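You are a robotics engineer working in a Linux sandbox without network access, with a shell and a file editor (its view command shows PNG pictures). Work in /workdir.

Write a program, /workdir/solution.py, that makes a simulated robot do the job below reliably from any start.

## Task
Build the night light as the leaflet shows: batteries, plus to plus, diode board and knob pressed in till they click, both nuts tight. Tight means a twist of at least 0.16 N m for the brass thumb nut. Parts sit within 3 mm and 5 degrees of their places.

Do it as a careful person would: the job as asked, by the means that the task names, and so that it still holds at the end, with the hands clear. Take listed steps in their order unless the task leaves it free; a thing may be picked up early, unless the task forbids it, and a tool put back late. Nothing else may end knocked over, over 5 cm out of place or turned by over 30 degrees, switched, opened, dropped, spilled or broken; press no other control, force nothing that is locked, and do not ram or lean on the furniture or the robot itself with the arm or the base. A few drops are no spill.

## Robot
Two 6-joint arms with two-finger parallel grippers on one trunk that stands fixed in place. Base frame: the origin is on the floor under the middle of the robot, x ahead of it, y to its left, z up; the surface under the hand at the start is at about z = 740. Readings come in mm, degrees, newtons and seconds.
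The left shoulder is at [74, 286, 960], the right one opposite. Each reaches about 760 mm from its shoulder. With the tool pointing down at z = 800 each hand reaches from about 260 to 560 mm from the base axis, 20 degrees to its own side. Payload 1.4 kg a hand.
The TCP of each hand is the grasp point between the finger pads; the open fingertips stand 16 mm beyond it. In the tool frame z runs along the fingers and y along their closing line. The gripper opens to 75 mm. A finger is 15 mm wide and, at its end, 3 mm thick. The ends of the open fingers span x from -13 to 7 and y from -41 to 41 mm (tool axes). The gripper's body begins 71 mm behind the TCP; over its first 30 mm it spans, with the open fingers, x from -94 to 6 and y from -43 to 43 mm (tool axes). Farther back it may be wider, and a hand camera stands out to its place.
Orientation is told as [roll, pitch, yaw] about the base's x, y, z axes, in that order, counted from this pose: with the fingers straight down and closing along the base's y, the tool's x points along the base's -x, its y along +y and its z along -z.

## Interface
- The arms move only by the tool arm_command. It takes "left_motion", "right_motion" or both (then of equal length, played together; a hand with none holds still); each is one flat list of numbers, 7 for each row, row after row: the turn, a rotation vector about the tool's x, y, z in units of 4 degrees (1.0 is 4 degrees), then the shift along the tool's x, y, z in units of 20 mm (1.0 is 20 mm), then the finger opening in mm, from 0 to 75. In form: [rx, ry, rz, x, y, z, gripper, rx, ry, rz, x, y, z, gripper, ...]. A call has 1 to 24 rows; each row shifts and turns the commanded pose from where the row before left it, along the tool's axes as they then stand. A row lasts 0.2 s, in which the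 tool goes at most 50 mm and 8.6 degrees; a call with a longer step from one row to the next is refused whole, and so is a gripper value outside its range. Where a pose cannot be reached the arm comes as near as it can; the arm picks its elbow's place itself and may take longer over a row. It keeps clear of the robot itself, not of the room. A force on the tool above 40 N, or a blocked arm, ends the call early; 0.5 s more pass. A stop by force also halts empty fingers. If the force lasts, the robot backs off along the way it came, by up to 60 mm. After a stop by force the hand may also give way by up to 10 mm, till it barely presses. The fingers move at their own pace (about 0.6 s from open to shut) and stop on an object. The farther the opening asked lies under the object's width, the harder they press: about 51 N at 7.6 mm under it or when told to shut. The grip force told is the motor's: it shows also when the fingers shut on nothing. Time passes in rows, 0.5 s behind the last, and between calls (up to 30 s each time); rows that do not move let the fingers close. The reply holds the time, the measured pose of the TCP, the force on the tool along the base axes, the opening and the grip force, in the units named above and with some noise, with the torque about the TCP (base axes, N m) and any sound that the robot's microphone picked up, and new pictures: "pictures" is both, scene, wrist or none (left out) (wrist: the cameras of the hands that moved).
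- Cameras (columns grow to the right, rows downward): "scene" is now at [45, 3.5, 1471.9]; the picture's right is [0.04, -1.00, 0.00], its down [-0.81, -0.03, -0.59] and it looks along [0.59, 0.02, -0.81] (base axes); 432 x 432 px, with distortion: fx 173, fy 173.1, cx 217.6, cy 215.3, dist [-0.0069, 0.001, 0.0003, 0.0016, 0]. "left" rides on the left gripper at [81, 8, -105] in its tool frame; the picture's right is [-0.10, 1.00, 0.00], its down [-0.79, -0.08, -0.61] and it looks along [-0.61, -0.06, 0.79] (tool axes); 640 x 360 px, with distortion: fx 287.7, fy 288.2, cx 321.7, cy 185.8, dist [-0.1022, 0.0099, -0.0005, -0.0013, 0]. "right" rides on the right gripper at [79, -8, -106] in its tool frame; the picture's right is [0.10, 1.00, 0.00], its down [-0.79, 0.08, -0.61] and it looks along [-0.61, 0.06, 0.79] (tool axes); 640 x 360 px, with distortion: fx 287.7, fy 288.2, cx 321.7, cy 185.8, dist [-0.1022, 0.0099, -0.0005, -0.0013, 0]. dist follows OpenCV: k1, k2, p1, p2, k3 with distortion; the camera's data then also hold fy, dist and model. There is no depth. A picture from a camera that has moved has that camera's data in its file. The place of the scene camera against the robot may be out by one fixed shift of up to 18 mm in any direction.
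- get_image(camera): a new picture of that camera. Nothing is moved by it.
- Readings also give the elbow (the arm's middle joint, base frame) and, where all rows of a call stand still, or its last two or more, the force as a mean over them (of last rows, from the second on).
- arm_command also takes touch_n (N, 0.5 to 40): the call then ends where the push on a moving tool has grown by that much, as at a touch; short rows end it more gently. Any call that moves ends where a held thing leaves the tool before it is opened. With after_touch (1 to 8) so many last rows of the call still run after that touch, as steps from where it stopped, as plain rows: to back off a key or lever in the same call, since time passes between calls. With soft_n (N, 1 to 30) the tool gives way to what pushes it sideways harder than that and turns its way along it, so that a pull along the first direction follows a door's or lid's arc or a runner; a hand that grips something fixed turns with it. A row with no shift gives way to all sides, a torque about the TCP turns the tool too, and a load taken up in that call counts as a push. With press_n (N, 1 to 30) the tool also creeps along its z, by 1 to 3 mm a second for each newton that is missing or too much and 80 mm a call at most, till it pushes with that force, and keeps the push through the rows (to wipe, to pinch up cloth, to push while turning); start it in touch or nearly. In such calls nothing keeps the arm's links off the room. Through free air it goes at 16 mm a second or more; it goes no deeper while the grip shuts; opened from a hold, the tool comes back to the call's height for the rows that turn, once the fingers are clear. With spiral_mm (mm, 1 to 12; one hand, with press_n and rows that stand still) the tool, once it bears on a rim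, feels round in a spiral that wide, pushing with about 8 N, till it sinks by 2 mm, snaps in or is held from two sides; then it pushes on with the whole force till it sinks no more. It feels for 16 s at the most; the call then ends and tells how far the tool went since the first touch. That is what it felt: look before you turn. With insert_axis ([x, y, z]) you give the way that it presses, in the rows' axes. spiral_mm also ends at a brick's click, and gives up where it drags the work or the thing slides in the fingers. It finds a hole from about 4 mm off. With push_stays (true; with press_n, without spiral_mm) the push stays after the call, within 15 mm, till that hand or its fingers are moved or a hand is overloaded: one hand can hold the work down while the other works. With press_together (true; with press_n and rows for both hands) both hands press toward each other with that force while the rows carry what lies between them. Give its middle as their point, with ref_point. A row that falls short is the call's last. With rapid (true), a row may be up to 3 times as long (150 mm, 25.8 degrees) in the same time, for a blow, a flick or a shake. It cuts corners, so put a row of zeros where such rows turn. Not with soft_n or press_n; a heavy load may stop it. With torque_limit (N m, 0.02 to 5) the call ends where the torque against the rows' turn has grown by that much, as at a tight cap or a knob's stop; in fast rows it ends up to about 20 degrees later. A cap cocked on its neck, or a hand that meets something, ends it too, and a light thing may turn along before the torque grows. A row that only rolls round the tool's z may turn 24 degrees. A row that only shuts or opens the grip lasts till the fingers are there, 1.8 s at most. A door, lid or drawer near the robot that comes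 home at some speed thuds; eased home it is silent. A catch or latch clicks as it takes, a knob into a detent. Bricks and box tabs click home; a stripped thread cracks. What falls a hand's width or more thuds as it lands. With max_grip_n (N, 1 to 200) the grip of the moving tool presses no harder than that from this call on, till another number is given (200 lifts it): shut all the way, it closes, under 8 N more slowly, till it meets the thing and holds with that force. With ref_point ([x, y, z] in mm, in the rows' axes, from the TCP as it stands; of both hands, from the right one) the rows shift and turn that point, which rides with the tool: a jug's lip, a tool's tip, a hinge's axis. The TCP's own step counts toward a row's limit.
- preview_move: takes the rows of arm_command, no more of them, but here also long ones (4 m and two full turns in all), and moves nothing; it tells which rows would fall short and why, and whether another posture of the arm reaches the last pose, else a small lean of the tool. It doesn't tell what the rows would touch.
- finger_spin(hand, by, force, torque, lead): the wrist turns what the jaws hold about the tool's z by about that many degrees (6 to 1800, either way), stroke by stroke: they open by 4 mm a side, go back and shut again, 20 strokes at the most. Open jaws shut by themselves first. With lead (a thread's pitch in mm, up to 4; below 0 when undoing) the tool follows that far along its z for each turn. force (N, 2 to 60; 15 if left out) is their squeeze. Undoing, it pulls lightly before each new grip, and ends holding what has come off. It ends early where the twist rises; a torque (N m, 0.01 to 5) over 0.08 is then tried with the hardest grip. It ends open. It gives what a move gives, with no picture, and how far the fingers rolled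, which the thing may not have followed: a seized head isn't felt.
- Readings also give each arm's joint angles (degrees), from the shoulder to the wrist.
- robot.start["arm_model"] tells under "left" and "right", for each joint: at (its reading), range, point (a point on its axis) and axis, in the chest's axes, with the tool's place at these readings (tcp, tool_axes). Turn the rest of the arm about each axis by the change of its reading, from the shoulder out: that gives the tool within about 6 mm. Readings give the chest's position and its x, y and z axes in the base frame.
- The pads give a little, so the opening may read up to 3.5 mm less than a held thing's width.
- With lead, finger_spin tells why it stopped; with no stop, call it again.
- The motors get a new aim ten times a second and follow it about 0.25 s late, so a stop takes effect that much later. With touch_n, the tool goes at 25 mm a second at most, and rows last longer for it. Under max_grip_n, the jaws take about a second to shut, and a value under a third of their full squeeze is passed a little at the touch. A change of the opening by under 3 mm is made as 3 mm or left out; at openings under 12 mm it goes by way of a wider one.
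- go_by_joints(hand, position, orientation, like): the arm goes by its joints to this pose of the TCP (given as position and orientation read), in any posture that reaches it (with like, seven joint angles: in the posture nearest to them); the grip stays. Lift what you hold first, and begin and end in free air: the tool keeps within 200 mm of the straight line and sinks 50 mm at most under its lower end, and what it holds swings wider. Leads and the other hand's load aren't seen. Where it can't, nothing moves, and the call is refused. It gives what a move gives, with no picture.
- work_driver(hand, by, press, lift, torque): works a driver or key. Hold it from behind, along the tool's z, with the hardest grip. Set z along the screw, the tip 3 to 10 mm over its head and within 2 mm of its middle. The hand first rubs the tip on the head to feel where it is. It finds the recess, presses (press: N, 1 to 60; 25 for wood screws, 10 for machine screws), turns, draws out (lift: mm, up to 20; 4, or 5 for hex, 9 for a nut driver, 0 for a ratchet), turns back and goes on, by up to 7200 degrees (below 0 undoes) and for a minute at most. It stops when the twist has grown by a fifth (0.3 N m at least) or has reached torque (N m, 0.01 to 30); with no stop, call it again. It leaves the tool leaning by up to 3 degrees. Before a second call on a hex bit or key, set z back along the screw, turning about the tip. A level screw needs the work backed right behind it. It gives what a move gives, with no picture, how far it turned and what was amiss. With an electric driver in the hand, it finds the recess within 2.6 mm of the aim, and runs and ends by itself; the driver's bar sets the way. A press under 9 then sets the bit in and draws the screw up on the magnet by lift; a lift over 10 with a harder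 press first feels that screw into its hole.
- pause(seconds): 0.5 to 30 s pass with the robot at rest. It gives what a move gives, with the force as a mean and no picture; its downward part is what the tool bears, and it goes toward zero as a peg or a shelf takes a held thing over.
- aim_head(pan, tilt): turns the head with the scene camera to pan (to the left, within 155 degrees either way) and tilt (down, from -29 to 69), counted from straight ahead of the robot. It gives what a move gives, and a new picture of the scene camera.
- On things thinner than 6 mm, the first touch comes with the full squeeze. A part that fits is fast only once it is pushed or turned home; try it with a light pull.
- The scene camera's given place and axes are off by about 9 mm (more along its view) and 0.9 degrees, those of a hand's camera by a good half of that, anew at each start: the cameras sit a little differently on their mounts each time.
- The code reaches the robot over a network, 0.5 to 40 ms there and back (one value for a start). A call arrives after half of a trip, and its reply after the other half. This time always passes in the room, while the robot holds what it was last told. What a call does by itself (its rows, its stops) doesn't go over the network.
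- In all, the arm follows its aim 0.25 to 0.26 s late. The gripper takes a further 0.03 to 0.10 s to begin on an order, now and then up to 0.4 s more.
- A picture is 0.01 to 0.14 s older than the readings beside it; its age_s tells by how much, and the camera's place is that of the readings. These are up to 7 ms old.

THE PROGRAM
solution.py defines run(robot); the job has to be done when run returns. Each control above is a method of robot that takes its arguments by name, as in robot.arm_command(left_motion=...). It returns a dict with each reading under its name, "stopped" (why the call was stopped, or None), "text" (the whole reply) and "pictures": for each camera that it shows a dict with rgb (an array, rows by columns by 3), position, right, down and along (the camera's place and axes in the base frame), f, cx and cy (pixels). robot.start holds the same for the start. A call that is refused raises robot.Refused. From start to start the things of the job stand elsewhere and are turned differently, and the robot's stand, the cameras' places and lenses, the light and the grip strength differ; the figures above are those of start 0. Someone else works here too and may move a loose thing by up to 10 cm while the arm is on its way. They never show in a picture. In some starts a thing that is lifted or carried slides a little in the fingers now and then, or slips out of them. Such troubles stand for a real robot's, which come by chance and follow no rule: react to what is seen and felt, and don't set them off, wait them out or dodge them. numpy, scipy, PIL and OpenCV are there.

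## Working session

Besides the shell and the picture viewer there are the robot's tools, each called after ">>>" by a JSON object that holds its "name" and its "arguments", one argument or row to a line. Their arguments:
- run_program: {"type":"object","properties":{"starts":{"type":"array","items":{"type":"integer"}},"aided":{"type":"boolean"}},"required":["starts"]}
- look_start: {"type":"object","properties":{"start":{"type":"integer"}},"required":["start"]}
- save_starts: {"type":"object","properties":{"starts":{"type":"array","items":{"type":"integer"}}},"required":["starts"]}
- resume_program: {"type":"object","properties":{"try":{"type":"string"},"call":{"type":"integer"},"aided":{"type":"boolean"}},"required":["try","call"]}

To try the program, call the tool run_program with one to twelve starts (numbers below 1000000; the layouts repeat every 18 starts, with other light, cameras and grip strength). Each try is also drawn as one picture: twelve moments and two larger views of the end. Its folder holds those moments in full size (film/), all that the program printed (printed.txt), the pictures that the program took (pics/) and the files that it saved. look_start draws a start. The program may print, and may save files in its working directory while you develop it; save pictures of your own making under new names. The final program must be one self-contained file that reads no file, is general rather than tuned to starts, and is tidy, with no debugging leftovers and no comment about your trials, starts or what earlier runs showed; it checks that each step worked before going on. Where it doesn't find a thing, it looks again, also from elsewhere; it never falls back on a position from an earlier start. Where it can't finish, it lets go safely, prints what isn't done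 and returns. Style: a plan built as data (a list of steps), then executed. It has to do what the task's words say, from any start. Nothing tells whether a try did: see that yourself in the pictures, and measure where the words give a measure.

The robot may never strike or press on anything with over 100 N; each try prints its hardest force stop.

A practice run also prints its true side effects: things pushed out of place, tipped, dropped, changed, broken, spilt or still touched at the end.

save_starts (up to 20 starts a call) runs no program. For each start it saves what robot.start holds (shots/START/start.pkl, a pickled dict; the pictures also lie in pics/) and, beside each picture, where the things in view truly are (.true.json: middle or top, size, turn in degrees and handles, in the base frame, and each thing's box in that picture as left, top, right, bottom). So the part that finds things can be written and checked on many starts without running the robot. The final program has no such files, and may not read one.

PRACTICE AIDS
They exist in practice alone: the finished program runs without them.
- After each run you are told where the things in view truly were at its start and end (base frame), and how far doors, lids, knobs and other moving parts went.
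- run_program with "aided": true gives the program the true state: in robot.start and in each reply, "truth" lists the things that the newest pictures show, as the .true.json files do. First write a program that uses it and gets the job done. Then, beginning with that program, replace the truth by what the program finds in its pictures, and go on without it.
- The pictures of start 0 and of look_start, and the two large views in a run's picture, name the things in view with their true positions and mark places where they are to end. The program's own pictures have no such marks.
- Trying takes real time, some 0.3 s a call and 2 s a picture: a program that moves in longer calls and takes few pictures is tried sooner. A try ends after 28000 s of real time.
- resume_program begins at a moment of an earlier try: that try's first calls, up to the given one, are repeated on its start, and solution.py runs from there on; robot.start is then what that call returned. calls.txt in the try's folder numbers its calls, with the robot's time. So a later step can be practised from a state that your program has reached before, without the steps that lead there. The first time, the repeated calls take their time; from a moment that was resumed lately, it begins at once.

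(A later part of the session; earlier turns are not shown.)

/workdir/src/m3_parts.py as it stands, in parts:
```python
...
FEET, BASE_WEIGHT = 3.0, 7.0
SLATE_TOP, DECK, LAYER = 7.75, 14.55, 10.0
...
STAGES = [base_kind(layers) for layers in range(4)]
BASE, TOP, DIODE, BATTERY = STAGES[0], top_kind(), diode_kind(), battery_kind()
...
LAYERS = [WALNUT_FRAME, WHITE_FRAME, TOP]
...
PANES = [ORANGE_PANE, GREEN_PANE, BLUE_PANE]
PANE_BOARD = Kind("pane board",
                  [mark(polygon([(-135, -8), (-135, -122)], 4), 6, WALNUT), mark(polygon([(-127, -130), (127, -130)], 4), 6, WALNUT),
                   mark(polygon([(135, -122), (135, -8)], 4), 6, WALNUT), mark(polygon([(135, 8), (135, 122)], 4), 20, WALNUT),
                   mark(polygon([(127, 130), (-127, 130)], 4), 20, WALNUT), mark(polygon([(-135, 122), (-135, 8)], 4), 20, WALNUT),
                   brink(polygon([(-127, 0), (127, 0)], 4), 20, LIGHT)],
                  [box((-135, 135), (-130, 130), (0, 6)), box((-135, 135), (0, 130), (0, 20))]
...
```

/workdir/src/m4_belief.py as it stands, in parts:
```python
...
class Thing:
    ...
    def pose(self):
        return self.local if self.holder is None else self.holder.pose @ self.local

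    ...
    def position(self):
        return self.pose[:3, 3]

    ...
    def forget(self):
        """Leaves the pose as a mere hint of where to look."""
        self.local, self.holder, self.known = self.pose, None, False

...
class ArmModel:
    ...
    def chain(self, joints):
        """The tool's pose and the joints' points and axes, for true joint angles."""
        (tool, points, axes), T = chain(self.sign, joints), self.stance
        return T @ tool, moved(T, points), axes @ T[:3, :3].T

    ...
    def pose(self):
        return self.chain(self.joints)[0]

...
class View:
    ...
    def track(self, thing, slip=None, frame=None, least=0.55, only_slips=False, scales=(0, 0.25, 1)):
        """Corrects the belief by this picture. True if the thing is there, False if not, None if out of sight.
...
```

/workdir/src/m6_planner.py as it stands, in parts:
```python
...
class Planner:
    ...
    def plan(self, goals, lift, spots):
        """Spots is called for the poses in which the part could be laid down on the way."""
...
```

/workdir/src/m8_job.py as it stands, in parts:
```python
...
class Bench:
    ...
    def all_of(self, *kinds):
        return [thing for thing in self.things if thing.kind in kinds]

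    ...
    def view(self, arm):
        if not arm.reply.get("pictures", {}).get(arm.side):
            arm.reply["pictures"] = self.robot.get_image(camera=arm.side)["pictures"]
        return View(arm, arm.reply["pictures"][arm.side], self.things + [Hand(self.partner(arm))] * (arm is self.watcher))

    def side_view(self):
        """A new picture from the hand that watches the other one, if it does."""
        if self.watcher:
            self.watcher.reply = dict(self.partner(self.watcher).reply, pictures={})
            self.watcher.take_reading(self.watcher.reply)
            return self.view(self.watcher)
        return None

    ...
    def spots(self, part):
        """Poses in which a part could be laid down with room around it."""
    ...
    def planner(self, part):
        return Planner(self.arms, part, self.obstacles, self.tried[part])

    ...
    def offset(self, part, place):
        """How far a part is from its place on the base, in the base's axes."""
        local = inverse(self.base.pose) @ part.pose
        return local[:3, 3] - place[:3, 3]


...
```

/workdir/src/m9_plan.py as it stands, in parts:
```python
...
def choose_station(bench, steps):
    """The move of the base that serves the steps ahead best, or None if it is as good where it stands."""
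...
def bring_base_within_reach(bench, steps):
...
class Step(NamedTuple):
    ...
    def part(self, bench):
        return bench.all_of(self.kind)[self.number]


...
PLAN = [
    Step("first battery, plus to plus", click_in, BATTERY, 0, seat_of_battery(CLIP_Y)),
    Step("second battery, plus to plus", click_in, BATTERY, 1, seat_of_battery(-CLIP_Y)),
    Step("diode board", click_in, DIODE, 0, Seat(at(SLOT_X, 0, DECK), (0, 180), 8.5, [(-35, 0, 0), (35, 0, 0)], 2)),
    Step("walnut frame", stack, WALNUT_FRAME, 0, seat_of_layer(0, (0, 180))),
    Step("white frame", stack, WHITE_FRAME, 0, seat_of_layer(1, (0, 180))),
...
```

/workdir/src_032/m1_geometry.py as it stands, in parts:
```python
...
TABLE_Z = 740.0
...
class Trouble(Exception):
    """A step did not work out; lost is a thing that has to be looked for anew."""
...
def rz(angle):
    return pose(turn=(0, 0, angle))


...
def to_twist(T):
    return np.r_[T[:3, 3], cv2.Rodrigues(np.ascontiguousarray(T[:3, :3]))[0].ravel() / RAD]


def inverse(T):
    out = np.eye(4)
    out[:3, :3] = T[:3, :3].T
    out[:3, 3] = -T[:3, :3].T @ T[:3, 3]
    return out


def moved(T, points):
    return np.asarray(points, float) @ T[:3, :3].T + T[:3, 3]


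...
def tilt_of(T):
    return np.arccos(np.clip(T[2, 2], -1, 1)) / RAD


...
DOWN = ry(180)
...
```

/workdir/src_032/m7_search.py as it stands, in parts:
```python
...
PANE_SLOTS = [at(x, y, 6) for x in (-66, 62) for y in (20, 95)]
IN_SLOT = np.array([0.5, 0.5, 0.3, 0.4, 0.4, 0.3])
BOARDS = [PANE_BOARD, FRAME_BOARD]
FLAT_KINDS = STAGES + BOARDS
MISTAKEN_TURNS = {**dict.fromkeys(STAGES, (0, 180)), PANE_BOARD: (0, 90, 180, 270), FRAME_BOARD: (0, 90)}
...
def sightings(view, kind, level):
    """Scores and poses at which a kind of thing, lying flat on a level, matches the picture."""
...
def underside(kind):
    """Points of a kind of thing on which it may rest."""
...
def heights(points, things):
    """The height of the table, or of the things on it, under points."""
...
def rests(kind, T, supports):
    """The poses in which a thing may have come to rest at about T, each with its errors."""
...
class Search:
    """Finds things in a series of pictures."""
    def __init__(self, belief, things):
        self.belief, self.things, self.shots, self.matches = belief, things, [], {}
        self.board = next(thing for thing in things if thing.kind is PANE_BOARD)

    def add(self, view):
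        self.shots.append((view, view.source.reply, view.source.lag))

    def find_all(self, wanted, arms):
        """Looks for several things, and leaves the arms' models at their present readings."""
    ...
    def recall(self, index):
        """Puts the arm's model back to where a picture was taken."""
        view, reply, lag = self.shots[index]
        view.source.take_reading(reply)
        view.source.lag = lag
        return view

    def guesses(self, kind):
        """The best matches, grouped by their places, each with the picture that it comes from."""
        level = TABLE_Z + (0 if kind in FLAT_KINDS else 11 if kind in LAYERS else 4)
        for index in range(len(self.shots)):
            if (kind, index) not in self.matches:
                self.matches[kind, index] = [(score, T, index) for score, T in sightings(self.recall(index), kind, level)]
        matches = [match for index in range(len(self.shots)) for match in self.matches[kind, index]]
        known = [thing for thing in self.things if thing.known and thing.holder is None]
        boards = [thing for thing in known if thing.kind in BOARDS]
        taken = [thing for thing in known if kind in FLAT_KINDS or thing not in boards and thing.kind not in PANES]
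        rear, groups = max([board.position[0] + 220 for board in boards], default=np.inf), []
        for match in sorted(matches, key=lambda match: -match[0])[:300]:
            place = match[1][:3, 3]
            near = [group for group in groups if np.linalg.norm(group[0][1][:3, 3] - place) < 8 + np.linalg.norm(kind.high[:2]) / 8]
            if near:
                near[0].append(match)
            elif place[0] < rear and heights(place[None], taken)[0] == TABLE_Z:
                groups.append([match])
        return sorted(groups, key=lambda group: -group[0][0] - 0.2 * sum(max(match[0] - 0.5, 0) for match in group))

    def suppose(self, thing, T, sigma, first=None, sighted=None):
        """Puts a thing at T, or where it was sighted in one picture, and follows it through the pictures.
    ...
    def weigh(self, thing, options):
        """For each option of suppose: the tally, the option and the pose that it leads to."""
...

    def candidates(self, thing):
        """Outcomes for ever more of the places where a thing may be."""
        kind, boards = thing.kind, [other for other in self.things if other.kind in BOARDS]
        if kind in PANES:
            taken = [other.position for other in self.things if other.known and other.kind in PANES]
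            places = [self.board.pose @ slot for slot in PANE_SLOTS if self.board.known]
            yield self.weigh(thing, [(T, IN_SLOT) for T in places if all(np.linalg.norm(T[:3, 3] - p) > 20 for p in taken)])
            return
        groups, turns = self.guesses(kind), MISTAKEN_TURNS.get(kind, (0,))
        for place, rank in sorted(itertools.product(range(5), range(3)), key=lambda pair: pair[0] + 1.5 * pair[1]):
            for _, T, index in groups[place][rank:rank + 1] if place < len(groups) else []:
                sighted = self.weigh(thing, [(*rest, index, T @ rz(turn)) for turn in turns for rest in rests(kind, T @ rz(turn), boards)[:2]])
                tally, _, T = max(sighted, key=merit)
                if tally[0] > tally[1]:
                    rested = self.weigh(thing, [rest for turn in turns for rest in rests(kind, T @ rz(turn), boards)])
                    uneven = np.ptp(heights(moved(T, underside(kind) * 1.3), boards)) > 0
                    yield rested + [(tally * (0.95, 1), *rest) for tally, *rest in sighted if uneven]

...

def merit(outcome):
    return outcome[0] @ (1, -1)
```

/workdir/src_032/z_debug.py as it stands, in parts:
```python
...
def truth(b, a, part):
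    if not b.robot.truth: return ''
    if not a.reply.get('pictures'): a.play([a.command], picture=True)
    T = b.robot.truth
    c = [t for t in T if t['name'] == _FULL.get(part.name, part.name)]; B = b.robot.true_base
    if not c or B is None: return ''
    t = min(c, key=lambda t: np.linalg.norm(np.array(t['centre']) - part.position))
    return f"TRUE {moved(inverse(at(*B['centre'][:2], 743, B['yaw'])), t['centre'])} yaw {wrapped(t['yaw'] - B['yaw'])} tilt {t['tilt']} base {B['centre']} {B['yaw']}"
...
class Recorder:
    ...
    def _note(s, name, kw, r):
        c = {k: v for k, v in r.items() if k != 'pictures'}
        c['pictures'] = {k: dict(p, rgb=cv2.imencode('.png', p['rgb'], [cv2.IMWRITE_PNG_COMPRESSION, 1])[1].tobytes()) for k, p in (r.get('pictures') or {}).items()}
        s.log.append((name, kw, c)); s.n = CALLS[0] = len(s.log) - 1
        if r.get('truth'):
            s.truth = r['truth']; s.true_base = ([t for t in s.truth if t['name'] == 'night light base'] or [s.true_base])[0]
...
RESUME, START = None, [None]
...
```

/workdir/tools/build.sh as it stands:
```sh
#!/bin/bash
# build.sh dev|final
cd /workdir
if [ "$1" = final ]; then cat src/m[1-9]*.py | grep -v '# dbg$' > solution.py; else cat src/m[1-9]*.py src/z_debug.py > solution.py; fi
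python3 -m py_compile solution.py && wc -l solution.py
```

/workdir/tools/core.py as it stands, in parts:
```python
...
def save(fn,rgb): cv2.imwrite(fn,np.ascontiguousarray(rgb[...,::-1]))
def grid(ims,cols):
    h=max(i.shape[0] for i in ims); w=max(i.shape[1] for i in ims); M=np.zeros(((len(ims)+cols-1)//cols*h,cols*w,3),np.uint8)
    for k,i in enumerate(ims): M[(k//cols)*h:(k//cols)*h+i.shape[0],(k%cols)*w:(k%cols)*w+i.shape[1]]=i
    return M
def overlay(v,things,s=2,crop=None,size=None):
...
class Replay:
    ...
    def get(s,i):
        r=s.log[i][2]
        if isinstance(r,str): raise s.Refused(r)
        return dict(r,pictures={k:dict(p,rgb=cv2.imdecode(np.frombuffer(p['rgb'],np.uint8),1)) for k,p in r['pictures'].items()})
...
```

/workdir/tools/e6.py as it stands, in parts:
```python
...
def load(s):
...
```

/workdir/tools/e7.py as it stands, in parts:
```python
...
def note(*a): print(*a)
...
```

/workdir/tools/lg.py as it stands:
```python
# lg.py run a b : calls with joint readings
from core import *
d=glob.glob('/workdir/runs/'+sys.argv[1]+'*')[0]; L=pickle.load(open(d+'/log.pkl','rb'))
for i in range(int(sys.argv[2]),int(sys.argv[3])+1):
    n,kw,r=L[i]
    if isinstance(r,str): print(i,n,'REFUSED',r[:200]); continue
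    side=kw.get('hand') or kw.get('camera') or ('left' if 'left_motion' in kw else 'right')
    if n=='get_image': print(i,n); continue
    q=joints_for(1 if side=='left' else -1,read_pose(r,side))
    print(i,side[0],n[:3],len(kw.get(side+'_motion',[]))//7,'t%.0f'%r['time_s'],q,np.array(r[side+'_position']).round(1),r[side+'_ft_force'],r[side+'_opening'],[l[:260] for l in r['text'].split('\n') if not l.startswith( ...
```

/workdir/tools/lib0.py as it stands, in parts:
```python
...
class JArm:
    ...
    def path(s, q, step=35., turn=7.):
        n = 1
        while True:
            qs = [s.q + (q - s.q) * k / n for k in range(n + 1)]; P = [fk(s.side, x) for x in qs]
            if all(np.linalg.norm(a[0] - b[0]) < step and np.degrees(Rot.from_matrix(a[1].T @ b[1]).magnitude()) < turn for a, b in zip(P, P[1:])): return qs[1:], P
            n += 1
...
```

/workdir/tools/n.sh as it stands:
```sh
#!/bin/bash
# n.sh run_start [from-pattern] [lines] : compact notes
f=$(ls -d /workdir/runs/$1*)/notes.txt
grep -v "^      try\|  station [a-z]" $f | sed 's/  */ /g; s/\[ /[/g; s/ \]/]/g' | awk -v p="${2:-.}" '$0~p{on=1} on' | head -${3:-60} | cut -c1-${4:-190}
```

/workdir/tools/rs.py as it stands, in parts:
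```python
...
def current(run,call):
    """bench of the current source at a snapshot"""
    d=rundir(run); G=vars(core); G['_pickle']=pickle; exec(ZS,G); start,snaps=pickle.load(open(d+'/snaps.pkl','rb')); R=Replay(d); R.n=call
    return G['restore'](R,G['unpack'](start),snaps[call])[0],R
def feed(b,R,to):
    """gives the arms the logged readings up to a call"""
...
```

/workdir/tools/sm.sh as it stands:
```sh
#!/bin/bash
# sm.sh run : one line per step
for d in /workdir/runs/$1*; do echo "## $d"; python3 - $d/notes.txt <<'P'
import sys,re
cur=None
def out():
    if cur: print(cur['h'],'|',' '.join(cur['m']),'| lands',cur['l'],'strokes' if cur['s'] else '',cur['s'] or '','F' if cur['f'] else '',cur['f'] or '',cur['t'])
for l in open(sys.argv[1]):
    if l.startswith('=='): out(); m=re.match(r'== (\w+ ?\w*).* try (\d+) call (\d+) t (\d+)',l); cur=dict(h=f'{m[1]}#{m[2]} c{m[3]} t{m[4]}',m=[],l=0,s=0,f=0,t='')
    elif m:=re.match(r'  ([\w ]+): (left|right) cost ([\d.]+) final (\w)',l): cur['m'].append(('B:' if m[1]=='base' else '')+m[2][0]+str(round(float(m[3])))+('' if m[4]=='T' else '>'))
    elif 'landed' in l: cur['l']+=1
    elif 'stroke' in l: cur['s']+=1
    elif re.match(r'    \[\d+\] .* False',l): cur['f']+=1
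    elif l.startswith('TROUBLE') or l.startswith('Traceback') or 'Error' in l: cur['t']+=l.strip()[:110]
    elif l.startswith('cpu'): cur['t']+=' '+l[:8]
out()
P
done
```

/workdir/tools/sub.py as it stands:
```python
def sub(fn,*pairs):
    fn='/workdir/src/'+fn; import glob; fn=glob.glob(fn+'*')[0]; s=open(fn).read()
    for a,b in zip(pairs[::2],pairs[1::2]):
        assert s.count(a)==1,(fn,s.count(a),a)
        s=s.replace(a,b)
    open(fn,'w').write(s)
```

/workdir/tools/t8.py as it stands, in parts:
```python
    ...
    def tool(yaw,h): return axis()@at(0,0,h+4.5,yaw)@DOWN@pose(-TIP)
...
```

View /workdir/view/a.png

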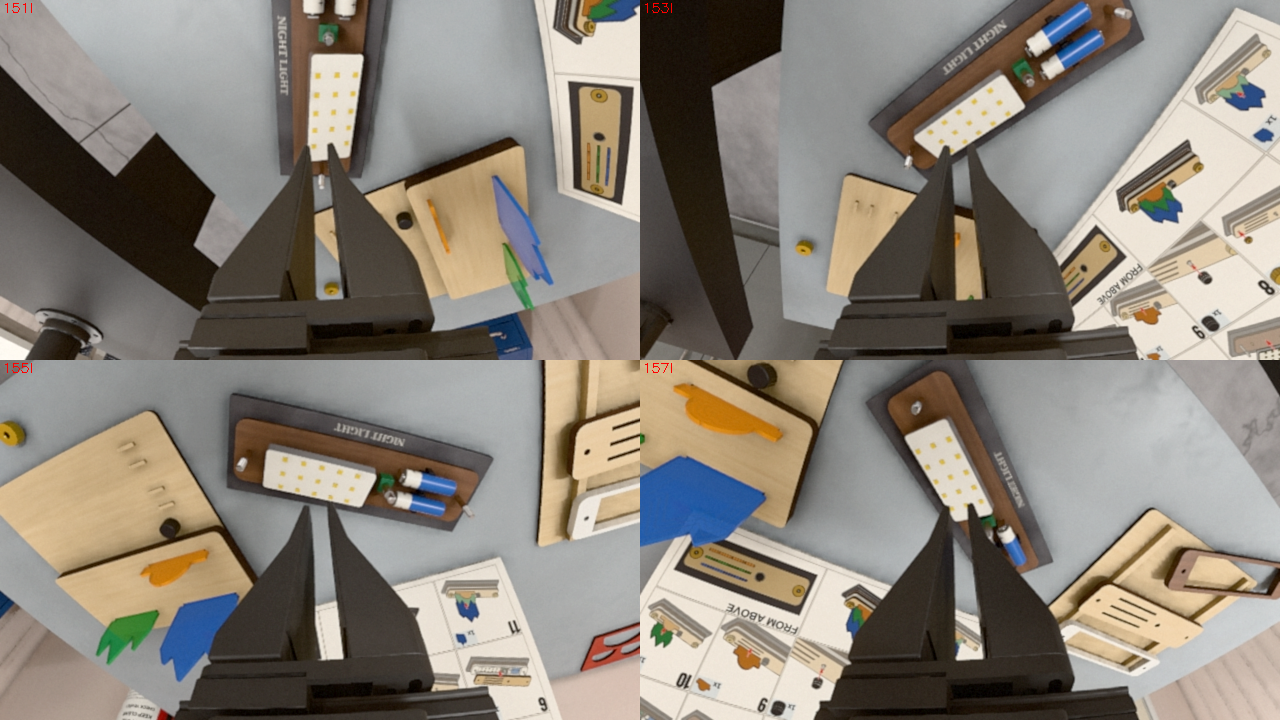

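```bash
cd /workdir; python3 - <<'E'
import sys; sys.path.insert(0,'tools')
from sub import sub
sub('m7','''    def guesses(self, kind):
        """The best matches, grouped by their places, each with the picture that it comes from."""
        level = TABLE_Z + (0 if kind in FLAT_KINDS else 11 if kind in LAYERS else 4)
        for index in range(len(self.shots)):
            if (kind, index) not in self.matches:
                self.matches[kind, index] = [(score, T, index) for score, T in sightings(self.recall(index), kind, level)]
        matches = [match for index in range(len(self.shots)) for match in self.matches[kind, index]]
        known = [thing for thing in self.things if thing.known and thing.holder is None]
''','''    def guesses(self, kind, atop):
        """The best matches on free ground or atop other parts, grouped by their places, each with the picture that it comes from."""
        level = TABLE_Z + (0 if kind in FLAT_KINDS else 11 if kind in LAYERS else 4)
        if atop:
            level = TABLE_Z + FEET + DECK + LAYER * STAGES.index(self.base.kind) + 6
        if (kind, atop) not in self.matches:
            self.matches[kind, atop] = [(score, T, index) for index in range(len(self.shots))
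                                        for score, T in sightings(self.recall(index), kind, level)]
        known = [thing for thing in self.things if thing.known and thing.holder is None]
''','''        for match in sorted(matches, key=lambda match: -match[0])[:300]:''','''        for match in sorted(self.matches[kind, atop], key=lambda match: -match[0])[:300]:''',
'''heights(place[None], taken)[0] == TABLE_Z:''','''(heights(place[None], taken)[0] > TABLE_Z) == atop:''',
'''        self.board = next(thing for thing in things if thing.kind is PANE_BOARD)
''','''        self.base, self.board = (next(thing for thing in things if thing.kind in kinds) for kinds in (STAGES, [PANE_BOARD]))
''')
s=open('src/m7_search.py').read()
a=s.index('    def candidates'); b=s.index('def merit')
s=s[:a]+'''    def candidates(self, thing, atop):
        """Outcomes for ever more of the places where a thing may be."""
        kind = thing.kind
        if kind in PANES:
            taken = [other.position for other in self.things if other.known and other.kind in PANES]
            places = [self.board.pose @ slot for slot in PANE_SLOTS if self.board.known]
            yield self.weigh(thing, [(T, IN_SLOT) for T in places if all(np.linalg.norm(T[:3, 3] - p) > 20 for p in taken)])
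            return
        supports = [other for other in self.things if other.kind in BOARDS or atop and other.holder in (None, self.base)]
        groups, turns = self.guesses(kind, atop), MISTAKEN_TURNS.get(kind, (0,))
        for place, rank in sorted(itertools.product(range(5), range(3)), key=lambda pair: pair[0] + 1.5 * pair[1]):
            for _, T, index in groups[place][rank:rank + 1] if place < len(groups) else []:
                sighted = self.weigh(thing, [(*rest, index, T @ rz(turn)) for turn in turns for rest in rests(kind, T @ rz(turn), supports)[:2]])
                tally, _, T = max(sighted, key=merit)
                if tally[0] > tally[1]:
                    rested = self.weigh(thing, [rest for turn in turns for rest in rests(kind, T @ rz(turn), supports)])
                    uneven = np.ptp(heights(moved(T, underside(kind) * 1.3), supports)) > 0
                    yield rested + [(tally * (0.95, 1), *rest) for tally, *rest in sighted if uneven]

    def find(self, thing):
        """Looks for a thing in all pictures; it is known afterwards if it is there. One that was seen before may have fallen onto another."""
        best, twins = (np.zeros(2), None, None), [other.position for other in self.things if other.known and other.kind is thing.kind]
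        fallen = thing.position.any() and thing.kind not in FLAT_KINDS + PANES
        for outcomes in itertools.chain(self.candidates(thing, False), self.candidates(thing, True) if fallen else []):
            best = max([best, *(outcome for outcome in outcomes if all(np.linalg.norm(outcome[2][:3, 3] - p) > 11 for p in twins))], key=merit)
            if best[0][0] > 3.5 * best[0][1] + 60:
                break
        if best[0][0] > 1.8 * best[0][1] + 15:
            self.suppose(thing, *best[1])
        note(f"  found {thing.name} {thing.known} {to_twist(thing.pose)} {best[0]}")  # dbg
        self.tally = best[0]  # dbg


'''+s[b:]
open('src/m7_search.py','w').write(s)
E
cat > tools/u3.py <<'E'
from rs import *
core.note=lambda *a:print(*a)
b,R=current('032_start48',145); d=b.all_of(DIODE)[0]; d.forget()
for a in b.arms: a.load=None
S=Search(b.belief,b.things)
for c in (151,153,155,157):
    a=feed(b,R,c); S.add(b.view(a))
t0=time.time(); S.find_all([d],b.arms); print(time.time()-t0,to_twist(inverse(b.base.pose)@d.pose))
st=PLAN[2]
m=b.planner(d).plan(b.base.pose@st.seat.places,st.seat.drop+18,lambda:b.spots(d)); print('  ',m.arm.side,m.cost,m.final,m.gap,to_twist(m.grasp.tool@DOWN),to_twist(m.goal))
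save('/workdir/view/a.png',grid([overlay(S.recall(k),[d],2,size=(400,300)) for k in range(4)],2))
E
python3 tools/u3.py | cut -c1-200
```

```text
      try [622. -86. 740.   0.   0.  92.] -> [624.78 -89.32 740.13   0.     0.    92.  ] [  0. 355.]
      try [622. -86. 740.   0.   0.  92.] -> [624.77 -89.32 740.14   0.     0.    92.  ] [  0. 355.]
      try [338. 334. 746.   0.   0.   8.] -> [337.6  331.84 745.93   0.    -0.     8.  ] [  0. 227.]
      try [338. 334. 746.   0.   0.   8.] -> [337.6  331.84 745.93   0.    -0.     8.  ] [  0. 227.]
      try [ 160.  134.  740.    0.    0. -176.] -> [ 156.37  133.65  740.1     0.     -0.   -176.  ] [  0. 156.]
      try [ 160.  134.  740.    0.    0. -176.] -> [ 156.37  133.65  740.1     0.     -0.   -176.  ] [  0. 156.]
      try [344. 336. 746.   0.   0.   4.] -> [343.48 334.36 745.96   0.    -0.     4.  ] [  0. 228.]
      try [344. 336. 746.   0.   0.   4.] -> [343.48 334.36 745.96   0.    -0.     4.  ] [  0. 228.]
      try [ 344.  288.  746.    0.    0. -176.] -> [ 340.82  293.04  751.57   -1.65   18.78 -173.89] [137.  99.]
      try [ 344.  288.  746.    0.    0. -176.] -> [ 340.8   292.96  751.65   -1.69   18.74 -173.87] [137.  99.]
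      try [ 340.96  291.97  746.      0.      0.   -174.83] -> [ 340.96  291.97  746.      0.      0.   -174.83] [  0. 239.]
      try [ 340.96  291.97  746.      0.      0.   -174.83] -> [ 340.96  291.97  746.      0.      0.   -174.83] [  0. 234.]
      try [ 340.83  293.4   749.75   -1.14   25.21 -173.05] -> [ 340.63  293.38  751.48   -1.07   20.52 -173.98] [133. 104.]
      try [ 516.   -114.    759.98    0.      0.     92.  ] -> [ 506.49 -108.57  756.63    0.92    4.57   87.33] [ 86. 195.]
      try [ 516.   -114.    759.98    0.      0.     92.  ] -> [ 506.63 -108.88  756.34    1.19    5.1    87.08] [ 86. 196.]
      try [378.   64.  757.5   0.    0.   60. ] -> [373.01  65.35 763.94  13.7    7.9   58.28] [513.  24.]
      try [378.   64.  757.5   0.    0.   60. ] -> [373.01  65.35 763.96  13.7    7.89  58.28] [513.  24.]
      try [374.13  64.68 757.5    0.     0.    58.66] -> [374.66  64.   757.55   0.01   0.06  58.66] [256. 287.]
      try [374.13  64.68 757.5    0.     0.    58.66] -> [375.23  63.11 757.33   1.5    1.    58.59] [ 90. 317.]
      try [372.77  65.51 764.54  16.88   9.49  58.13] -> [373.    65.28 764.59  13.59   8.07  58.16] [515.  23.]
  found diode board True [373.    65.28 764.59  13.59   8.07  58.16] [515.  23.]
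8.434357643127441 [ 38.14   3.77  21.63  -0.29  23.51 177.02]
   right 0.9444444444444444 True 8.0 [ -1.35   0.    19.75   0.   -10.     0.  ] [368.81  65.56 757.51  -0.01   0.    59.95]
```

```bash
cd /workdir; for d in runs/032*; do echo $d; grep -B1 "^  left" $d/notes.txt | grep -A1 "pane\|knob\|battery\|diode" | grep -v "^--" | paste - - | grep -v "diode board None.*left TRUE" | sed 's/  */ /g; s/\[ /[/g; s/ \]/]/g; s/base \[.*//' | cut -c1-170; done | grep -v "diode board None\|diode board True.*left \[0. 0. 0.\]" | grep "pane\|runs\|False"; grep -h "pane False" runs/032_start4[03]/notes.txt
```

```text
runs/032_start107
 [1054] orange pane True 0.71/29/0.9 slip 0 	 left [0.19 0.02 0.03] 0.23765229768468366 TRUE [39.96 -16.15 56.] yaw 0.0 tilt 0 
 [1086] green pane True 0.94/67/1.4 slip 0 	 left [0.1 0.17 0.09] 0.4948180471864559 TRUE [39.81 -0.5 74.] yaw 0.0 tilt 0 
 [1120] blue pane True 1.00/84/1.5 slip 0 	 left [0.19 0.41 0.07] 0.47350157938459486 TRUE [40.09 16.05 91.] yaw 0.0 tilt 0 
runs/032_start31
 [561] orange pane True 0.94/31/1.1 slip 0 	 left [0.05 -0.17 -0.05] 0.2710032392746656 TRUE [39.58 -16.8 56.] yaw 0.0 tilt 0 
 [645] green pane True 0.89/55/1.4 slip 0 	 left [-0. -0.24 0.03] 0.5020554336719021 TRUE [39. -0.26 74.] yaw 0.0 tilt 0 
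 [687] blue pane True 0.95/57/1.2 slip 0 	 left [0.18 -0.01 0.13] 0.3236045028743762 TRUE [39.34 15.89 91.] yaw 0.0 tilt 0 
runs/032_start36
 [727] orange pane True 1.00/33/1.3 slip 0 	 left [0.12 -0.1 -0.12] 0.3255834520766522 TRUE [40. -16. 56.] yaw 0.0 tilt 0 
 [796] green pane True 0.98/57/0.9 slip 0 	 left [-0.28 0.03 0.09] 0.20138718345292062 TRUE [39. 0. 74.] yaw 0.0 tilt 0 
runs/032_start38
runs/032_start40
 [849] orange pane True 0.86/30/1.4 slip 0 	 left [0.21 0.2 0.08] 0.34597417849448775 TRUE [40. -17. 56.] yaw 0.0 tilt 0 
 [1044] green pane True 0.76/32/0.3 slip 0 	 left [-0.02 -0.13 -0.01] 0.02415443702226063 TRUE [40. 0. 74.] yaw 0.0 tilt 0 
 [1327] blue pane True 0.75/52/0.5 slip 0 	 left [0.1 -0.16 0.02] 0.0210915195931697 TRUE [40. 15. 91.] yaw 0.0 tilt 0 
runs/032_start43
 [733] orange pane True 0.97/28/1.3 slip 0 	 left [-0.17 -0.03 0.02] 0.2951739410889903 TRUE [39.29 -16.32 56.] yaw -1.0 tilt 0 
 [891] green pane True 0.90/36/0.9 slip 0 	 left [-0.11 -0.01 0.08] 0.20449476902263256 TRUE [39.01 -0.32 74.] yaw 0.0 tilt 0 
 [937] blue pane True 0.83/50/2.0 slip 0 	 left [0.1 -0.24 -0.17] 0.4773496638537177 TRUE [39.73 15.7 91.] yaw 0.0 tilt 0 
runs/032_start45
 [624] orange pane True 0.97/32/1.4 slip 0 	 left [0.04 -0.09 -0.08] 0.43253090480050016 TRUE [40.63 -16.54 56.] yaw 0.0 tilt 0 
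 [664] green pane True 0.96/45/0.9 slip 0 	 left [0.06 0.06 -0.] 0.17534374477968687 TRUE [40.85 -0.39 74.] yaw 0.0 tilt 0 
 [725] blue pane True 0.97/61/1.0 slip 0 	 left [-0.17 -0.3 0.09] 0.23145168222815446 TRUE [40.14 15.41 91.] yaw 0.0 tilt 0 
runs/032_start48
    [787] orange pane False 0.24/9/3.1 slip 0 
    [696] orange pane False None 0.60/25/8.7
```

```bash
cd /workdir; python3 - <<'E'
import sys; sys.path.insert(0,'tools')
from sub import sub
sub('m9','''        if part.known:
            bench.view(arm).track(part, (4, 2, 6, 5, 8, 3), self.goal)
        note("  left", bench.offset(part, self.place), tilt_of(part.local), truth(bench, arm, part))  # dbg
''','''        seen = [view.track(part, (4, 2, 6, 5, 8, 3), self.goal) for view in (bench.view(arm), bench.side_view()) if view and part.known]
        note("  left", bench.offset(part, self.place), tilt_of(part.local), truth(bench, arm, part))  # dbg
        if part.kind in PANES and not (any(seen) and self.gap + self.seat.drop < 3 and tilt_of(part.local) < 5):
            bench.fitted.remove(part)
            raise Trouble(f"the {part.name} does not stand in its slot")
''','''def bring_base_within_reach(bench, steps):
    move = choose_station(bench, steps)
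    if move:
''','''def bring_base_within_reach(bench, steps):
    """Moves the base if that pays, unless the next part is in a hand or lies on it."""
    laden = heights(steps[0].part(bench).position[None], [bench.base])[0] > TABLE_Z
    move = None if laden or any(arm.load for arm in bench.arms) else choose_station(bench, steps)
    if move:
''','''            if step.kind not in PANES[1:] and not any(arm.load for arm in bench.arms):''','''            if step.kind not in PANES[1:]:''')
sub('z_','''            s._note(name, kw, r); return r
''','''            s._note(name, kw, r)
            if r.get('time_s', 0) > CAP: raise RuntimeError('time cap')
            return r
''','''RESUME, START = None, [None]''','''RESUME, START, CAP = None, [None], 2000''',
'''left=left, table=b.table,''','''left=left, table=b.table, drawn=b.drawn,''',
'''b.table = S['table'];''','''b.table = S['table']; b.drawn = S.get('drawn', b.drawn);''')
E
sed -i 's/re.match(r.    \\\[\\d+\\\] .\* False.,l)/re.match(r"    \\[\\d+\\w?\\] .* False",l)/' tools/sm.sh; grep False tools/sm.sh; tools/build.sh dev; python3 tools/lg.py 032_start31 539 541 | cut -c1-250; python3 - <<'E'
import pickle
L=pickle.load(open('/workdir/runs/032_start48/log.pkl','rb'))
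g=[l for l in L if l[0]=='get_image'][0]; print(g[1],[k for k in g[2]])
E
```

```text
    elif re.match(r"    \[\d+\w?\] .* False",l): cur['f']+=1
2523 solution.py
539 r arm 17 t970 [24.81 40.91 76.81 60.42 91.55 91.36] [448.8 -76.8 857.4] [-1.5, -0.5, 0.5] 3.2 
540 r arm 4 t972 [23.52 41.74 77.99 56.17 88.31 90.14] [458.1 -73.4 849.3] [0.1, 0.8, 0.6] 3.2 
541 get_image
{'camera': 'left'} ['stopped', 'text', 'taken', 'truth', 'pictures']
```

```bash
cd /workdir; python3 - <<'E'
import sys; sys.path.insert(0,'tools')
from sub import sub
sub('m9','''        seen = [view.track(part, (4, 2, 6, 5, 8, 3), self.goal) for view in (bench.view(arm), bench.side_view()) if view and part.known]
''','''        views = [part.known and bench.view(arm), part.kind in PANES and bench.side_view()]
        seen = [view.track(part, (4, 2, 6, 5, 8, 3), self.goal) for view in views if view]
''')
E
tools/build.sh dev; echo 'PLAN[:] = [PLAN[i] for i in (3,4,5,9,10,11)]; CAP = 1000' >> solution.py
```

```text
2524 solution.py
```

>>> {"name": "run_program", "arguments": {
  "starts": [36,40],
  "aided": true
}}

```text
start 36: the program ran to its end; ended at 708 s after 490 calls; force stops 0; side effects: none; picture: runs/033_start36/film.png
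truly, at the start (base frame, mm): night light base middle [466.0, 14.0, 769.0], turned 51.0 degrees; walnut frame middle [386.0, 297.0, 761.0], turned 121.0 degrees; white acrylic frame middle [588.0, 418.0, 754.0], turned 116.0 degrees; slotted top plate middle [487.0, 338.0, 761.0], turned -76.0 degrees; orange acrylic pane middle [523.0, -229.0, 775.0], turned -90.0 degrees; green acrylic pane middle [598.0, -357.0, 793.0], turned -90.0 degrees; blue acrylic pane middle [598.0, -229.0, 810.0], turned -90.0 degrees; diode board middle [339.0, -364.0, 745.0], turned -78.0 degrees; dimmer knob middle [375.0, -150.0, 747.0], turned -57.0 degrees; blue battery middle [439.0, -167.0, 753.0], turned 103.0 degrees; blue battery middle [456.0, -270.0, 753.0], turned 18.0 degrees; brass thumb nut middle [664.0, -342.0, 747.0], turned 71.0 degrees; brass thumb nut middle [449.0, -429.0, 753.0], turned -174.0 degrees; pane parts board middle [503.0, -295.0, 750.0], turned -90.0 degrees; frame parts board middle [487.0, 338.0, 748.0], turned -76.0 degrees; night light leaflet middle [769.0, -62.0, 873.0], turned -86.0 degrees
truly, at the end (base frame, mm): night light base middle [398.0, 27.0, 769.0], turned -90.0 degrees; walnut frame middle [398.0, 27.0, 763.0], turned 90.0 degrees; white acrylic frame middle [398.0, 27.0, 773.0], turned 90.0 degrees; slotted top plate middle [398.0, 27.0, 783.0], turned -90.0 degrees; orange acrylic pane middle [382.0, -13.0, 799.0], turned -90.0 degrees; green acrylic pane middle [398.0, -13.0, 817.0], turned -90.0 degrees; blue acrylic pane middle [414.0, -13.0, 834.0], turned -90.0 degrees; diode board middle [311.0, -362.0, 745.0], turned -92.0 degrees; dimmer knob middle [374.0, -144.0, 747.0], turned -59.0 degrees; blue battery middle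 [404.0, -161.0, 753.0], turned 101.0 degrees; blue battery middle [418.0, -266.0, 753.0], turned 16.0 degrees; brass thumb nut middle [664.0, -342.0, 747.0], turned 71.0 degrees; brass thumb nut middle [407.0, -424.0, 753.0], turned -175.0 degrees; frame parts board middle [486.0, 338.0, 748.0], turned -76.0 degrees; pane parts board middle [464.0, -292.0, 750.0], turned -92.0 degrees
white frame: the fingers have not closed on the white frame
The night light is built.

start 40: the program ran to its end; ended at 740 s after 601 calls; force stops 0; side effects: none; picture: runs/033_start40/film.png
truly, at the start (base frame, mm): night light base middle [412.0, 143.0, 769.0], turned 155.0 degrees; walnut frame middle [326.0, 485.0, 760.0], turned -93.0 degrees; white acrylic frame middle [550.0, 528.0, 755.0], turned -84.0 degrees; slotted top plate middle [433.0, 468.0, 761.0], turned -93.0 degrees; orange acrylic pane middle [458.0, -134.0, 775.0], turned -84.0 degrees; green acrylic pane middle [547.0, -253.0, 793.0], turned -84.0 degrees; blue acrylic pane middle [533.0, -126.0, 810.0], turned -84.0 degrees; diode board middle [353.0, -315.0, 751.0], turned 92.0 degrees; dimmer knob middle [331.0, -175.0, 753.0], turned -175.0 degrees; blue battery middle [419.0, -190.0, 753.0], turned 91.0 degrees; blue battery middle [337.0, -123.0, 753.0], turned -84.0 degrees; brass thumb nut middle [357.0, -225.0, 753.0], turned -141.0 degrees; brass thumb nut middle [414.0, -263.0, 753.0], turned -62.0 degrees; frame parts board middle [433.0, 468.0, 748.0], turned -93.0 degrees; pane parts board middle [446.0, -202.0, 750.0], turned -84.0 degrees; night light leaflet middle [753.0, 93.0, 873.0], turned -87.0 degrees
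truly, at the end (base frame, mm): night light base middle [428.0, 24.0, 769.0], turned 180.0 degrees; walnut frame middle [428.0, 24.0, 763.0], turned 180.0 degrees; white acrylic frame middle [428.0, 23.0, 773.0], turned 180.0 degrees; slotted top plate middle [428.0, 23.0, 783.0], turned 180.0 degrees; orange acrylic pane middle [388.0, 39.0, 799.0], turned 180.0 degrees; green acrylic pane middle [388.0, 23.0, 817.0], turned 180.0 degrees; blue acrylic pane middle [388.0, 7.0, 834.0], turned 180.0 degrees; diode board middle [353.0, -315.0, 751.0], turned 92.0 degrees; dimmer knob middle [331.0, -175.0, 753.0], turned -175.0 degrees; blue battery middle [419.0, -190.0, 753.0], turned 91.0 degrees; blue battery middle [337.0, -123.0, 753.0], turned -84.0 degrees; brass thumb nut middle [357.0, -225.0, 753.0], turned -141.0 degrees; brass thumb nut middle [414.0, -263.0, 753.0], turned -62.0 degrees; frame parts board middle [433.0, 468.0, 748.0], turned -93.0 degrees; pane parts board middle [446.0, -202.0, 750.0], turned -84.0 degrees
The night light is built.
```

```bash
cd /workdir; tools/sm.sh 033; tools/n.sh 033_start36 "== orange" 150 170 | grep -v "diode board None"
```

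```text
## /workdir/runs/033_start36
walnut frame#0 c0 t0 | B:l0 l1 | lands 1   F 1 
white frame#0 c101 t198 | l15> | lands 0     TROUBLE call 113: the fingers have not closed on the white frame
white frame#1 c113 t221 | l15> l1 | lands 4   F 19 
top plate#0 c264 t404 | l2 | lands 1   F 1 
orange pane#0 c301 t459 | r0 | lands 1   F 2 
green pane#0 c346 t513 | r6> r5 | lands 2   F 1 
blue pane#0 c432 t628 | r8 | lands 1   F 1  cpu 164.
## /workdir/runs/033_start40
walnut frame#0 c0 t0 | B:l0 l1 | lands 1   F 1 
white frame#0 c91 t189 | l16> l1 | lands 2   F 10 
top plate#0 c187 t304 | l2 | lands 1     
orange pane#0 c236 t366 | r0 | lands 5   F 1 
green pane#0 c423 t541 | r0 | lands 3   F 2 
blue pane#0 c549 t670 | r2 | lands 1   F 1  cpu 143.
== orange pane try 0 call 301 t 459
 station 197 [445.55 -25. 743. 0. 0. 150.] 28.0 35.6
 orange pane: right cost 0.0 final True gap 8.0 tool [-1.5 0. 55.78 0. -0. 180.] goal [380.47 -13.74 770.33 -0. -0.01 -89.97]
 [305r] pane board True 0.97/75/1.0 slip 0 
 [305r] orange pane True 0.88/38/2.5 slip 0 
 [306r] pane board True 0.99/72/0.5 slip 0 
 [306r] orange pane True 1.00/41/2.1 slip 0 
 steer 0 miss 1.46 [0. 0. 0. 0.3 0.17 0.]
 grasp err [-0.5 -1.03 1.17 0.03 0.05 -0.04]
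 [310r] pane board True 0.97/76/1.6 slip 0 
 before [0.76 0.01 -1.72 0.03 -0.05 0.]
 [310r] orange pane False None 0.84/31/5.0
 in hand [0.76 0.01 -1.72 0.03 -0.05 0.] 3.1 [0.5, -0.2, -2.6]
 posts 11 (np.float64(0.25128156032725874), array([300.52, 159.82, 857.84, -19.89, -15.26, 14.76]))
 [314r] base True 1.00/375/1.6 slip 0 
 [315l] base False 0.14/22/0.9 slip 0 
 before [0.76 0.01 -1.72 0.03 -0.05 0.]
 [315r] orange pane True 0.97/37/1.0 slip 0 
 [318r] base True 0.99/352/1.0 slip 0 
 [319l] base True 0.82/463/1.5 slip 0 
 before [-0.17 0.04 -1.76 0.08 1.29 0.14]
 [319l] orange pane True 0.86/65/0.6 slip 0.4 
 [319r] orange pane True 0.95/35/1.8 slip 0 
 after [0.8 -0.04 -2.41 0.4 0.24 0.3]
 steer 5 miss 0.37 [0. 0.64 0. -0.01 -0.09 -0.05]
 [325r] base True 0.99/356/0.8 slip 0 
 [326l] base True 0.82/466/0.8 slip 0 
 before [0.84 -0.03 -2.48 0.41 0.25 0.31]
 [326l] orange pane True 0.76/57/0.9 slip 0.4 
 [326r] orange pane True 0.95/35/0.7 slip 0 
 after [1.16 -0.24 -2.99 -0.16 -0.13 0.09]
 steer 3 miss 0.34 [0. 0.72 0. 0.06 0.04 -0.02]
 [330r] base True 1.00/358/1.3 slip 0 
 [331l] base True 0.82/466/0.8 slip 0 
 before [1.12 -0.24 -3.04 -0.15 -0.11 0.08]
 [331l] orange pane True 0.77/58/0.8 slip 0.4 
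 [331r] orange pane True 0.92/34/1.4 slip 0 
 after [1.54 -0.37 -3.28 -0.35 -0.18 0.07]
 steer 2 miss 0.40 [0. 0.71 0. -0.07 -0.05 -0.02]
 [334r] base True 0.99/357/1.0 slip 0 
 [335l] base True 0.82/464/0.6 slip 0 
 before [1.54 -0.36 -3.28 -0.35 -0.2 0.09]
 [335l] orange pane True 0.75/56/0.4 slip 0.4 
 [335r] orange pane True 0.92/34/0.8 slip 0 
 after [1.63 -0.41 -3.28 -0.39 -0.47 0.08]
 steer 0 miss 0.32 [0. 0.71 0. -0.06 -0.01 0.04]
 hover [-1.28 1.25 23.18] 5.180524093162219 [45. 48. 67. 65. 87. -51.] [-0.14 -0.51 -0.06 -0.06 0.04 0.02]
 sunk [0.55 -0.14 17.33] -0.6689672203472554 [-1.7, -0.3, 0.9]
 rubbed [1.15 -0.06 14.05] -3.954460651250926 [-1.4, -1.3, 1.3]
 [338r] base True 1.00/345/1.6 slip 0 
 [339l] base True 0.77/441/0.5 slip 0 
 before [1.66 -0.41 -3.33 -0.39 -0.48 0.08]
 [339l] orange pane True 0.76/39/0.6 slip 0.4 
 [339r] orange pane True 1.00/20/0.4 slip 0 
 after [0.91 -0.24 -3.5 0.17 -0.04 0.19]
 landed [0. 0.] [0.48 0.57 14.19] -3.80529353036529 TRUE [41. -16. 70.] yaw 1.0 tilt 1 base [398.0, 27.0, 769.0] -90.0
 lowered [0.23 1.18 0.92] [0.4, 0.7, 3.2]
 [341r] base True 1.00/327/2.3 slip 0 
 [342l] base True 0.70/412/0.7 slip 0 
 before [0.95 -0.25 -3.6 0.15 -0.06 0.18]
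 [342l] orange pane True 0.85/33/1.3 slip 0.4 
 [342r] orange pane True 1.00/20/0.7 slip 0 
 after [0.94 -0.36 -3.72 -0.27 -0.25 0.05]
 down [0.66 0.07 1.19 0.48 0.07 0.41]
 [345r] base True 0.92/342/2.0 slip 0 
 [346r] orange pane True 0.97/32/0.8 slip 0 
 [346l] orange pane True 0.91/40/1.1 slip 0 
 left [0.12 0.35 0.12] 0.13032843870817834 TRUE [41. -15. 56.] yaw 0.0 tilt 0 base [398.0, 27.0, 769.0] -90.0
== green pane try 0 call 346 t 513
 green pane: right cost 5.5 final False gap 8.0 tool [-1.5 -2.55 95.1 0. -14.12 179.45] goal [559.19 -356.74 746.08 -0.14 0.35 -89.95]
 [350r] pane board True 1.00/170/1.0 slip 0 
 [350r] green pane True 0.99/82/1.4 slip 0 
 [351r] pane board True 1.00/110/1.5 slip 0 
 [351r] green pane True 1.00/82/1.5 slip 0 
 steer 0 miss 1.15 [0. 0. 0. 0.13 -0.32 0.]
 grasp err [0.76 -0.75 -1.91 0.22 0.11 0.14]
 found pane board True [464.07 -292.08 739.99 0.04 0.01 -91.21] [478. 24.]
 green pane: right cost 4.7 final True gap 8.0 tool [-1.5 0. 80.98 0. -0. 180.] goal [398.24 -13.34 770.45 -0. 0.01 -89.49]
 [372r] pane board True 0.94/102/1.5 slip 0 
 [372r] green pane True 0.87/71/1.1 slip 0 
 [373r] pane board True 0.93/111/0.5 slip 0 
 [373r] green pane True 0.81/66/1.2 slip 0 
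 steer 0 miss 2.15 [0. 0. 0. -0.46 0.19 0.]
 grasp err [-0.29 1. 0.02 -0.32 0.02 -0.46]
 [377r] pane board True 0.94/133/1.7 slip 0 
 before [0.82 0.02 -0.21 0.08 0.02 0.]
 [377r] green pane True 0.96/53/1.8 slip 0 
 in hand [-0.61 0.04 -0.07 0.15 2.41 -0.19] 3.0 [-4.2, 0.5, 0.1]
 posts 12 (np.float64(0.39750435705220877), array([282.64, 142.19, 861.34, -17.88, -17.88, 29.52]))
 [382r] base True 0.95/318/1.9 slip 0 
 [383l] base False 0.12/19/0.2 slip 0 
 before [-0.6 0.04 -0.07 0.16 2.42 -0.19]
 [383r] green pane True 0.92/58/0.8 slip 0 
 [386r] base True 0.97/327/1.7 slip 0 
 [387l] base True 0.79/428/1.3 slip 0 
 before [-0.24 -0.11 -0.31 -0.18 -0.16 0.06]
 [387l] green pane True 0.81/79/1.2 slip 0.4 
 [387r] green pane True 0.82/45/2.6 slip 0 
 after [-0.26 -0.22 -0.38 -0.09 0.32 0.16]
 steer 5 miss 0.36 [0. 0.78 0. 0.02 0.08 0.11]
 [393r] base True 0.93/309/2.4 slip 0 
 [394l] base True 0.80/428/1.8 slip 0 
 before [-0.14 -0.21 -0.44 -0.06 0.33 0.17]
 [394l] green pane True 0.92/86/0.6 slip 0.4 
 [394r] green pane True 0.72/38/1.9 slip 0 
 after [-0.39 -0.2 -0.7 -0.13 0. 0.11]
 steer 2 miss 0.43 [0. 0.91 0. 0.05 -0. 0.12]
 [397r] base True 0.96/328/1.8 slip 0 
 [398l] base True 0.79/421/0.9 slip 0 
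 before [-0.38 -0.21 -0.77 -0.13 -0. 0.11]
 [398l] green pane True 0.84/81/1.2 slip 0.4 
 [398r] green pane True 0.80/44/2.7 slip 0 
 after [-0.13 -0.23 -0.38 -0.04 0.37 0.17]
 steer 2 miss 0.16 [0. 0.87 0. 0. -0.04 -0.05]
 [401r] base True 0.93/317/2.0 slip 0 
 [402l] base True 0.77/410/0.9 slip 0 
 before [-0.02 -0.22 -0.42 -0.02 0.36 0.18]
 [402l] green pane True 0.83/79/1.0 slip 0.4 
 [402r] green pane True 0.72/39/1.7 slip 0 
 after [-0.34 -0.25 -0.3 -0.11 0.17 0.09]
 steer 3 miss 0.48 [0. 0.92 0. -0.04 -0.1 -0.02]
 hover [-1.47 1.96 25.02] 7.017829211462825 [44. 52. 54. 75. 89. -52.] [-0.09 -0.06 -0.38 0.2 0.24 -0.09]
 sunk [0.9 0.21 17.06] -0.9438433798907653 [-3.2, -1.6, 2.4]
 rubbed [1.49 0.06 16.55] -1.4482837139193379 [-4.9, -2.8, 4.7]
 [408r] base True 0.96/320/1.5 slip 0 
 [409l] base True 0.82/439/0.4 slip 0 
 before [-0.34 -0.25 -0.27 -0.11 0.16 0.09]
 [409l] green pane True 0.86/76/1.0 slip 0.4 
 [409r] green pane True 0.98/54/1.8 slip 0 
 after [0.02 -0.23 -1.15 -0.13 0.42 0.26]
 landed [0. 0.] [3.28 0.28 17.95] -0.0491959937171913 TRUE [42. 1. 91.] yaw 0.0 tilt 1 base [398.0, 27.0, 769.0] -90.0
 [414r] base True 0.91/307/1.3 slip 0 
 [415l] base True 0.78/418/0.5 slip 0 
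 before [0.07 -0.24 -1.22 -0.13 0.39 0.27]
 [415l] green pane True 0.90/84/1.0 slip 0.4 
 [415r] green pane True 0.98/53/1.6 slip 0 
 after [0.2 -0.24 -2.07 0.03 -0.02 0.29]
 steer 4 miss 0.13 [0. 0.58 0. -0.01 0.03 0.02]
 [420r] base True 0.95/321/1.2 slip 0 
 [421l] base True 0.78/422/0.4 slip 0 
 before [0.24 -0.25 -2.11 0.03 -0.04 0.29]
 [421l] green pane True 0.91/85/0.9 slip 0.4 
 [421r] green pane True 0.98/53/1.5 slip 0 
 after [0.33 -0.23 -2.23 0.09 -0.06 0.27]
 steer 0 miss 0.50 [0. 0.59 0. 0.01 -0.09 0.11]
 hover [-1.03 1.59 22.52] 4.524403563684658 [44. 51. 55. 74. 88. -53.] [-0.09 -0.37 -0.34 0.13 0.14 0.01]
 sunk [-0.28 0.14 18.74] 0.7351304808349397 [-2.8, -0.9, 2.6]
 rubbed [0.86 -1.39 9.03] -8.973048060383277 [-2.9, -2.8, -0.6]
 [424r] base True 0.92/262/1.4 slip 0.25 
 [425l] base True 0.87/437/1.8 slip 0 
```

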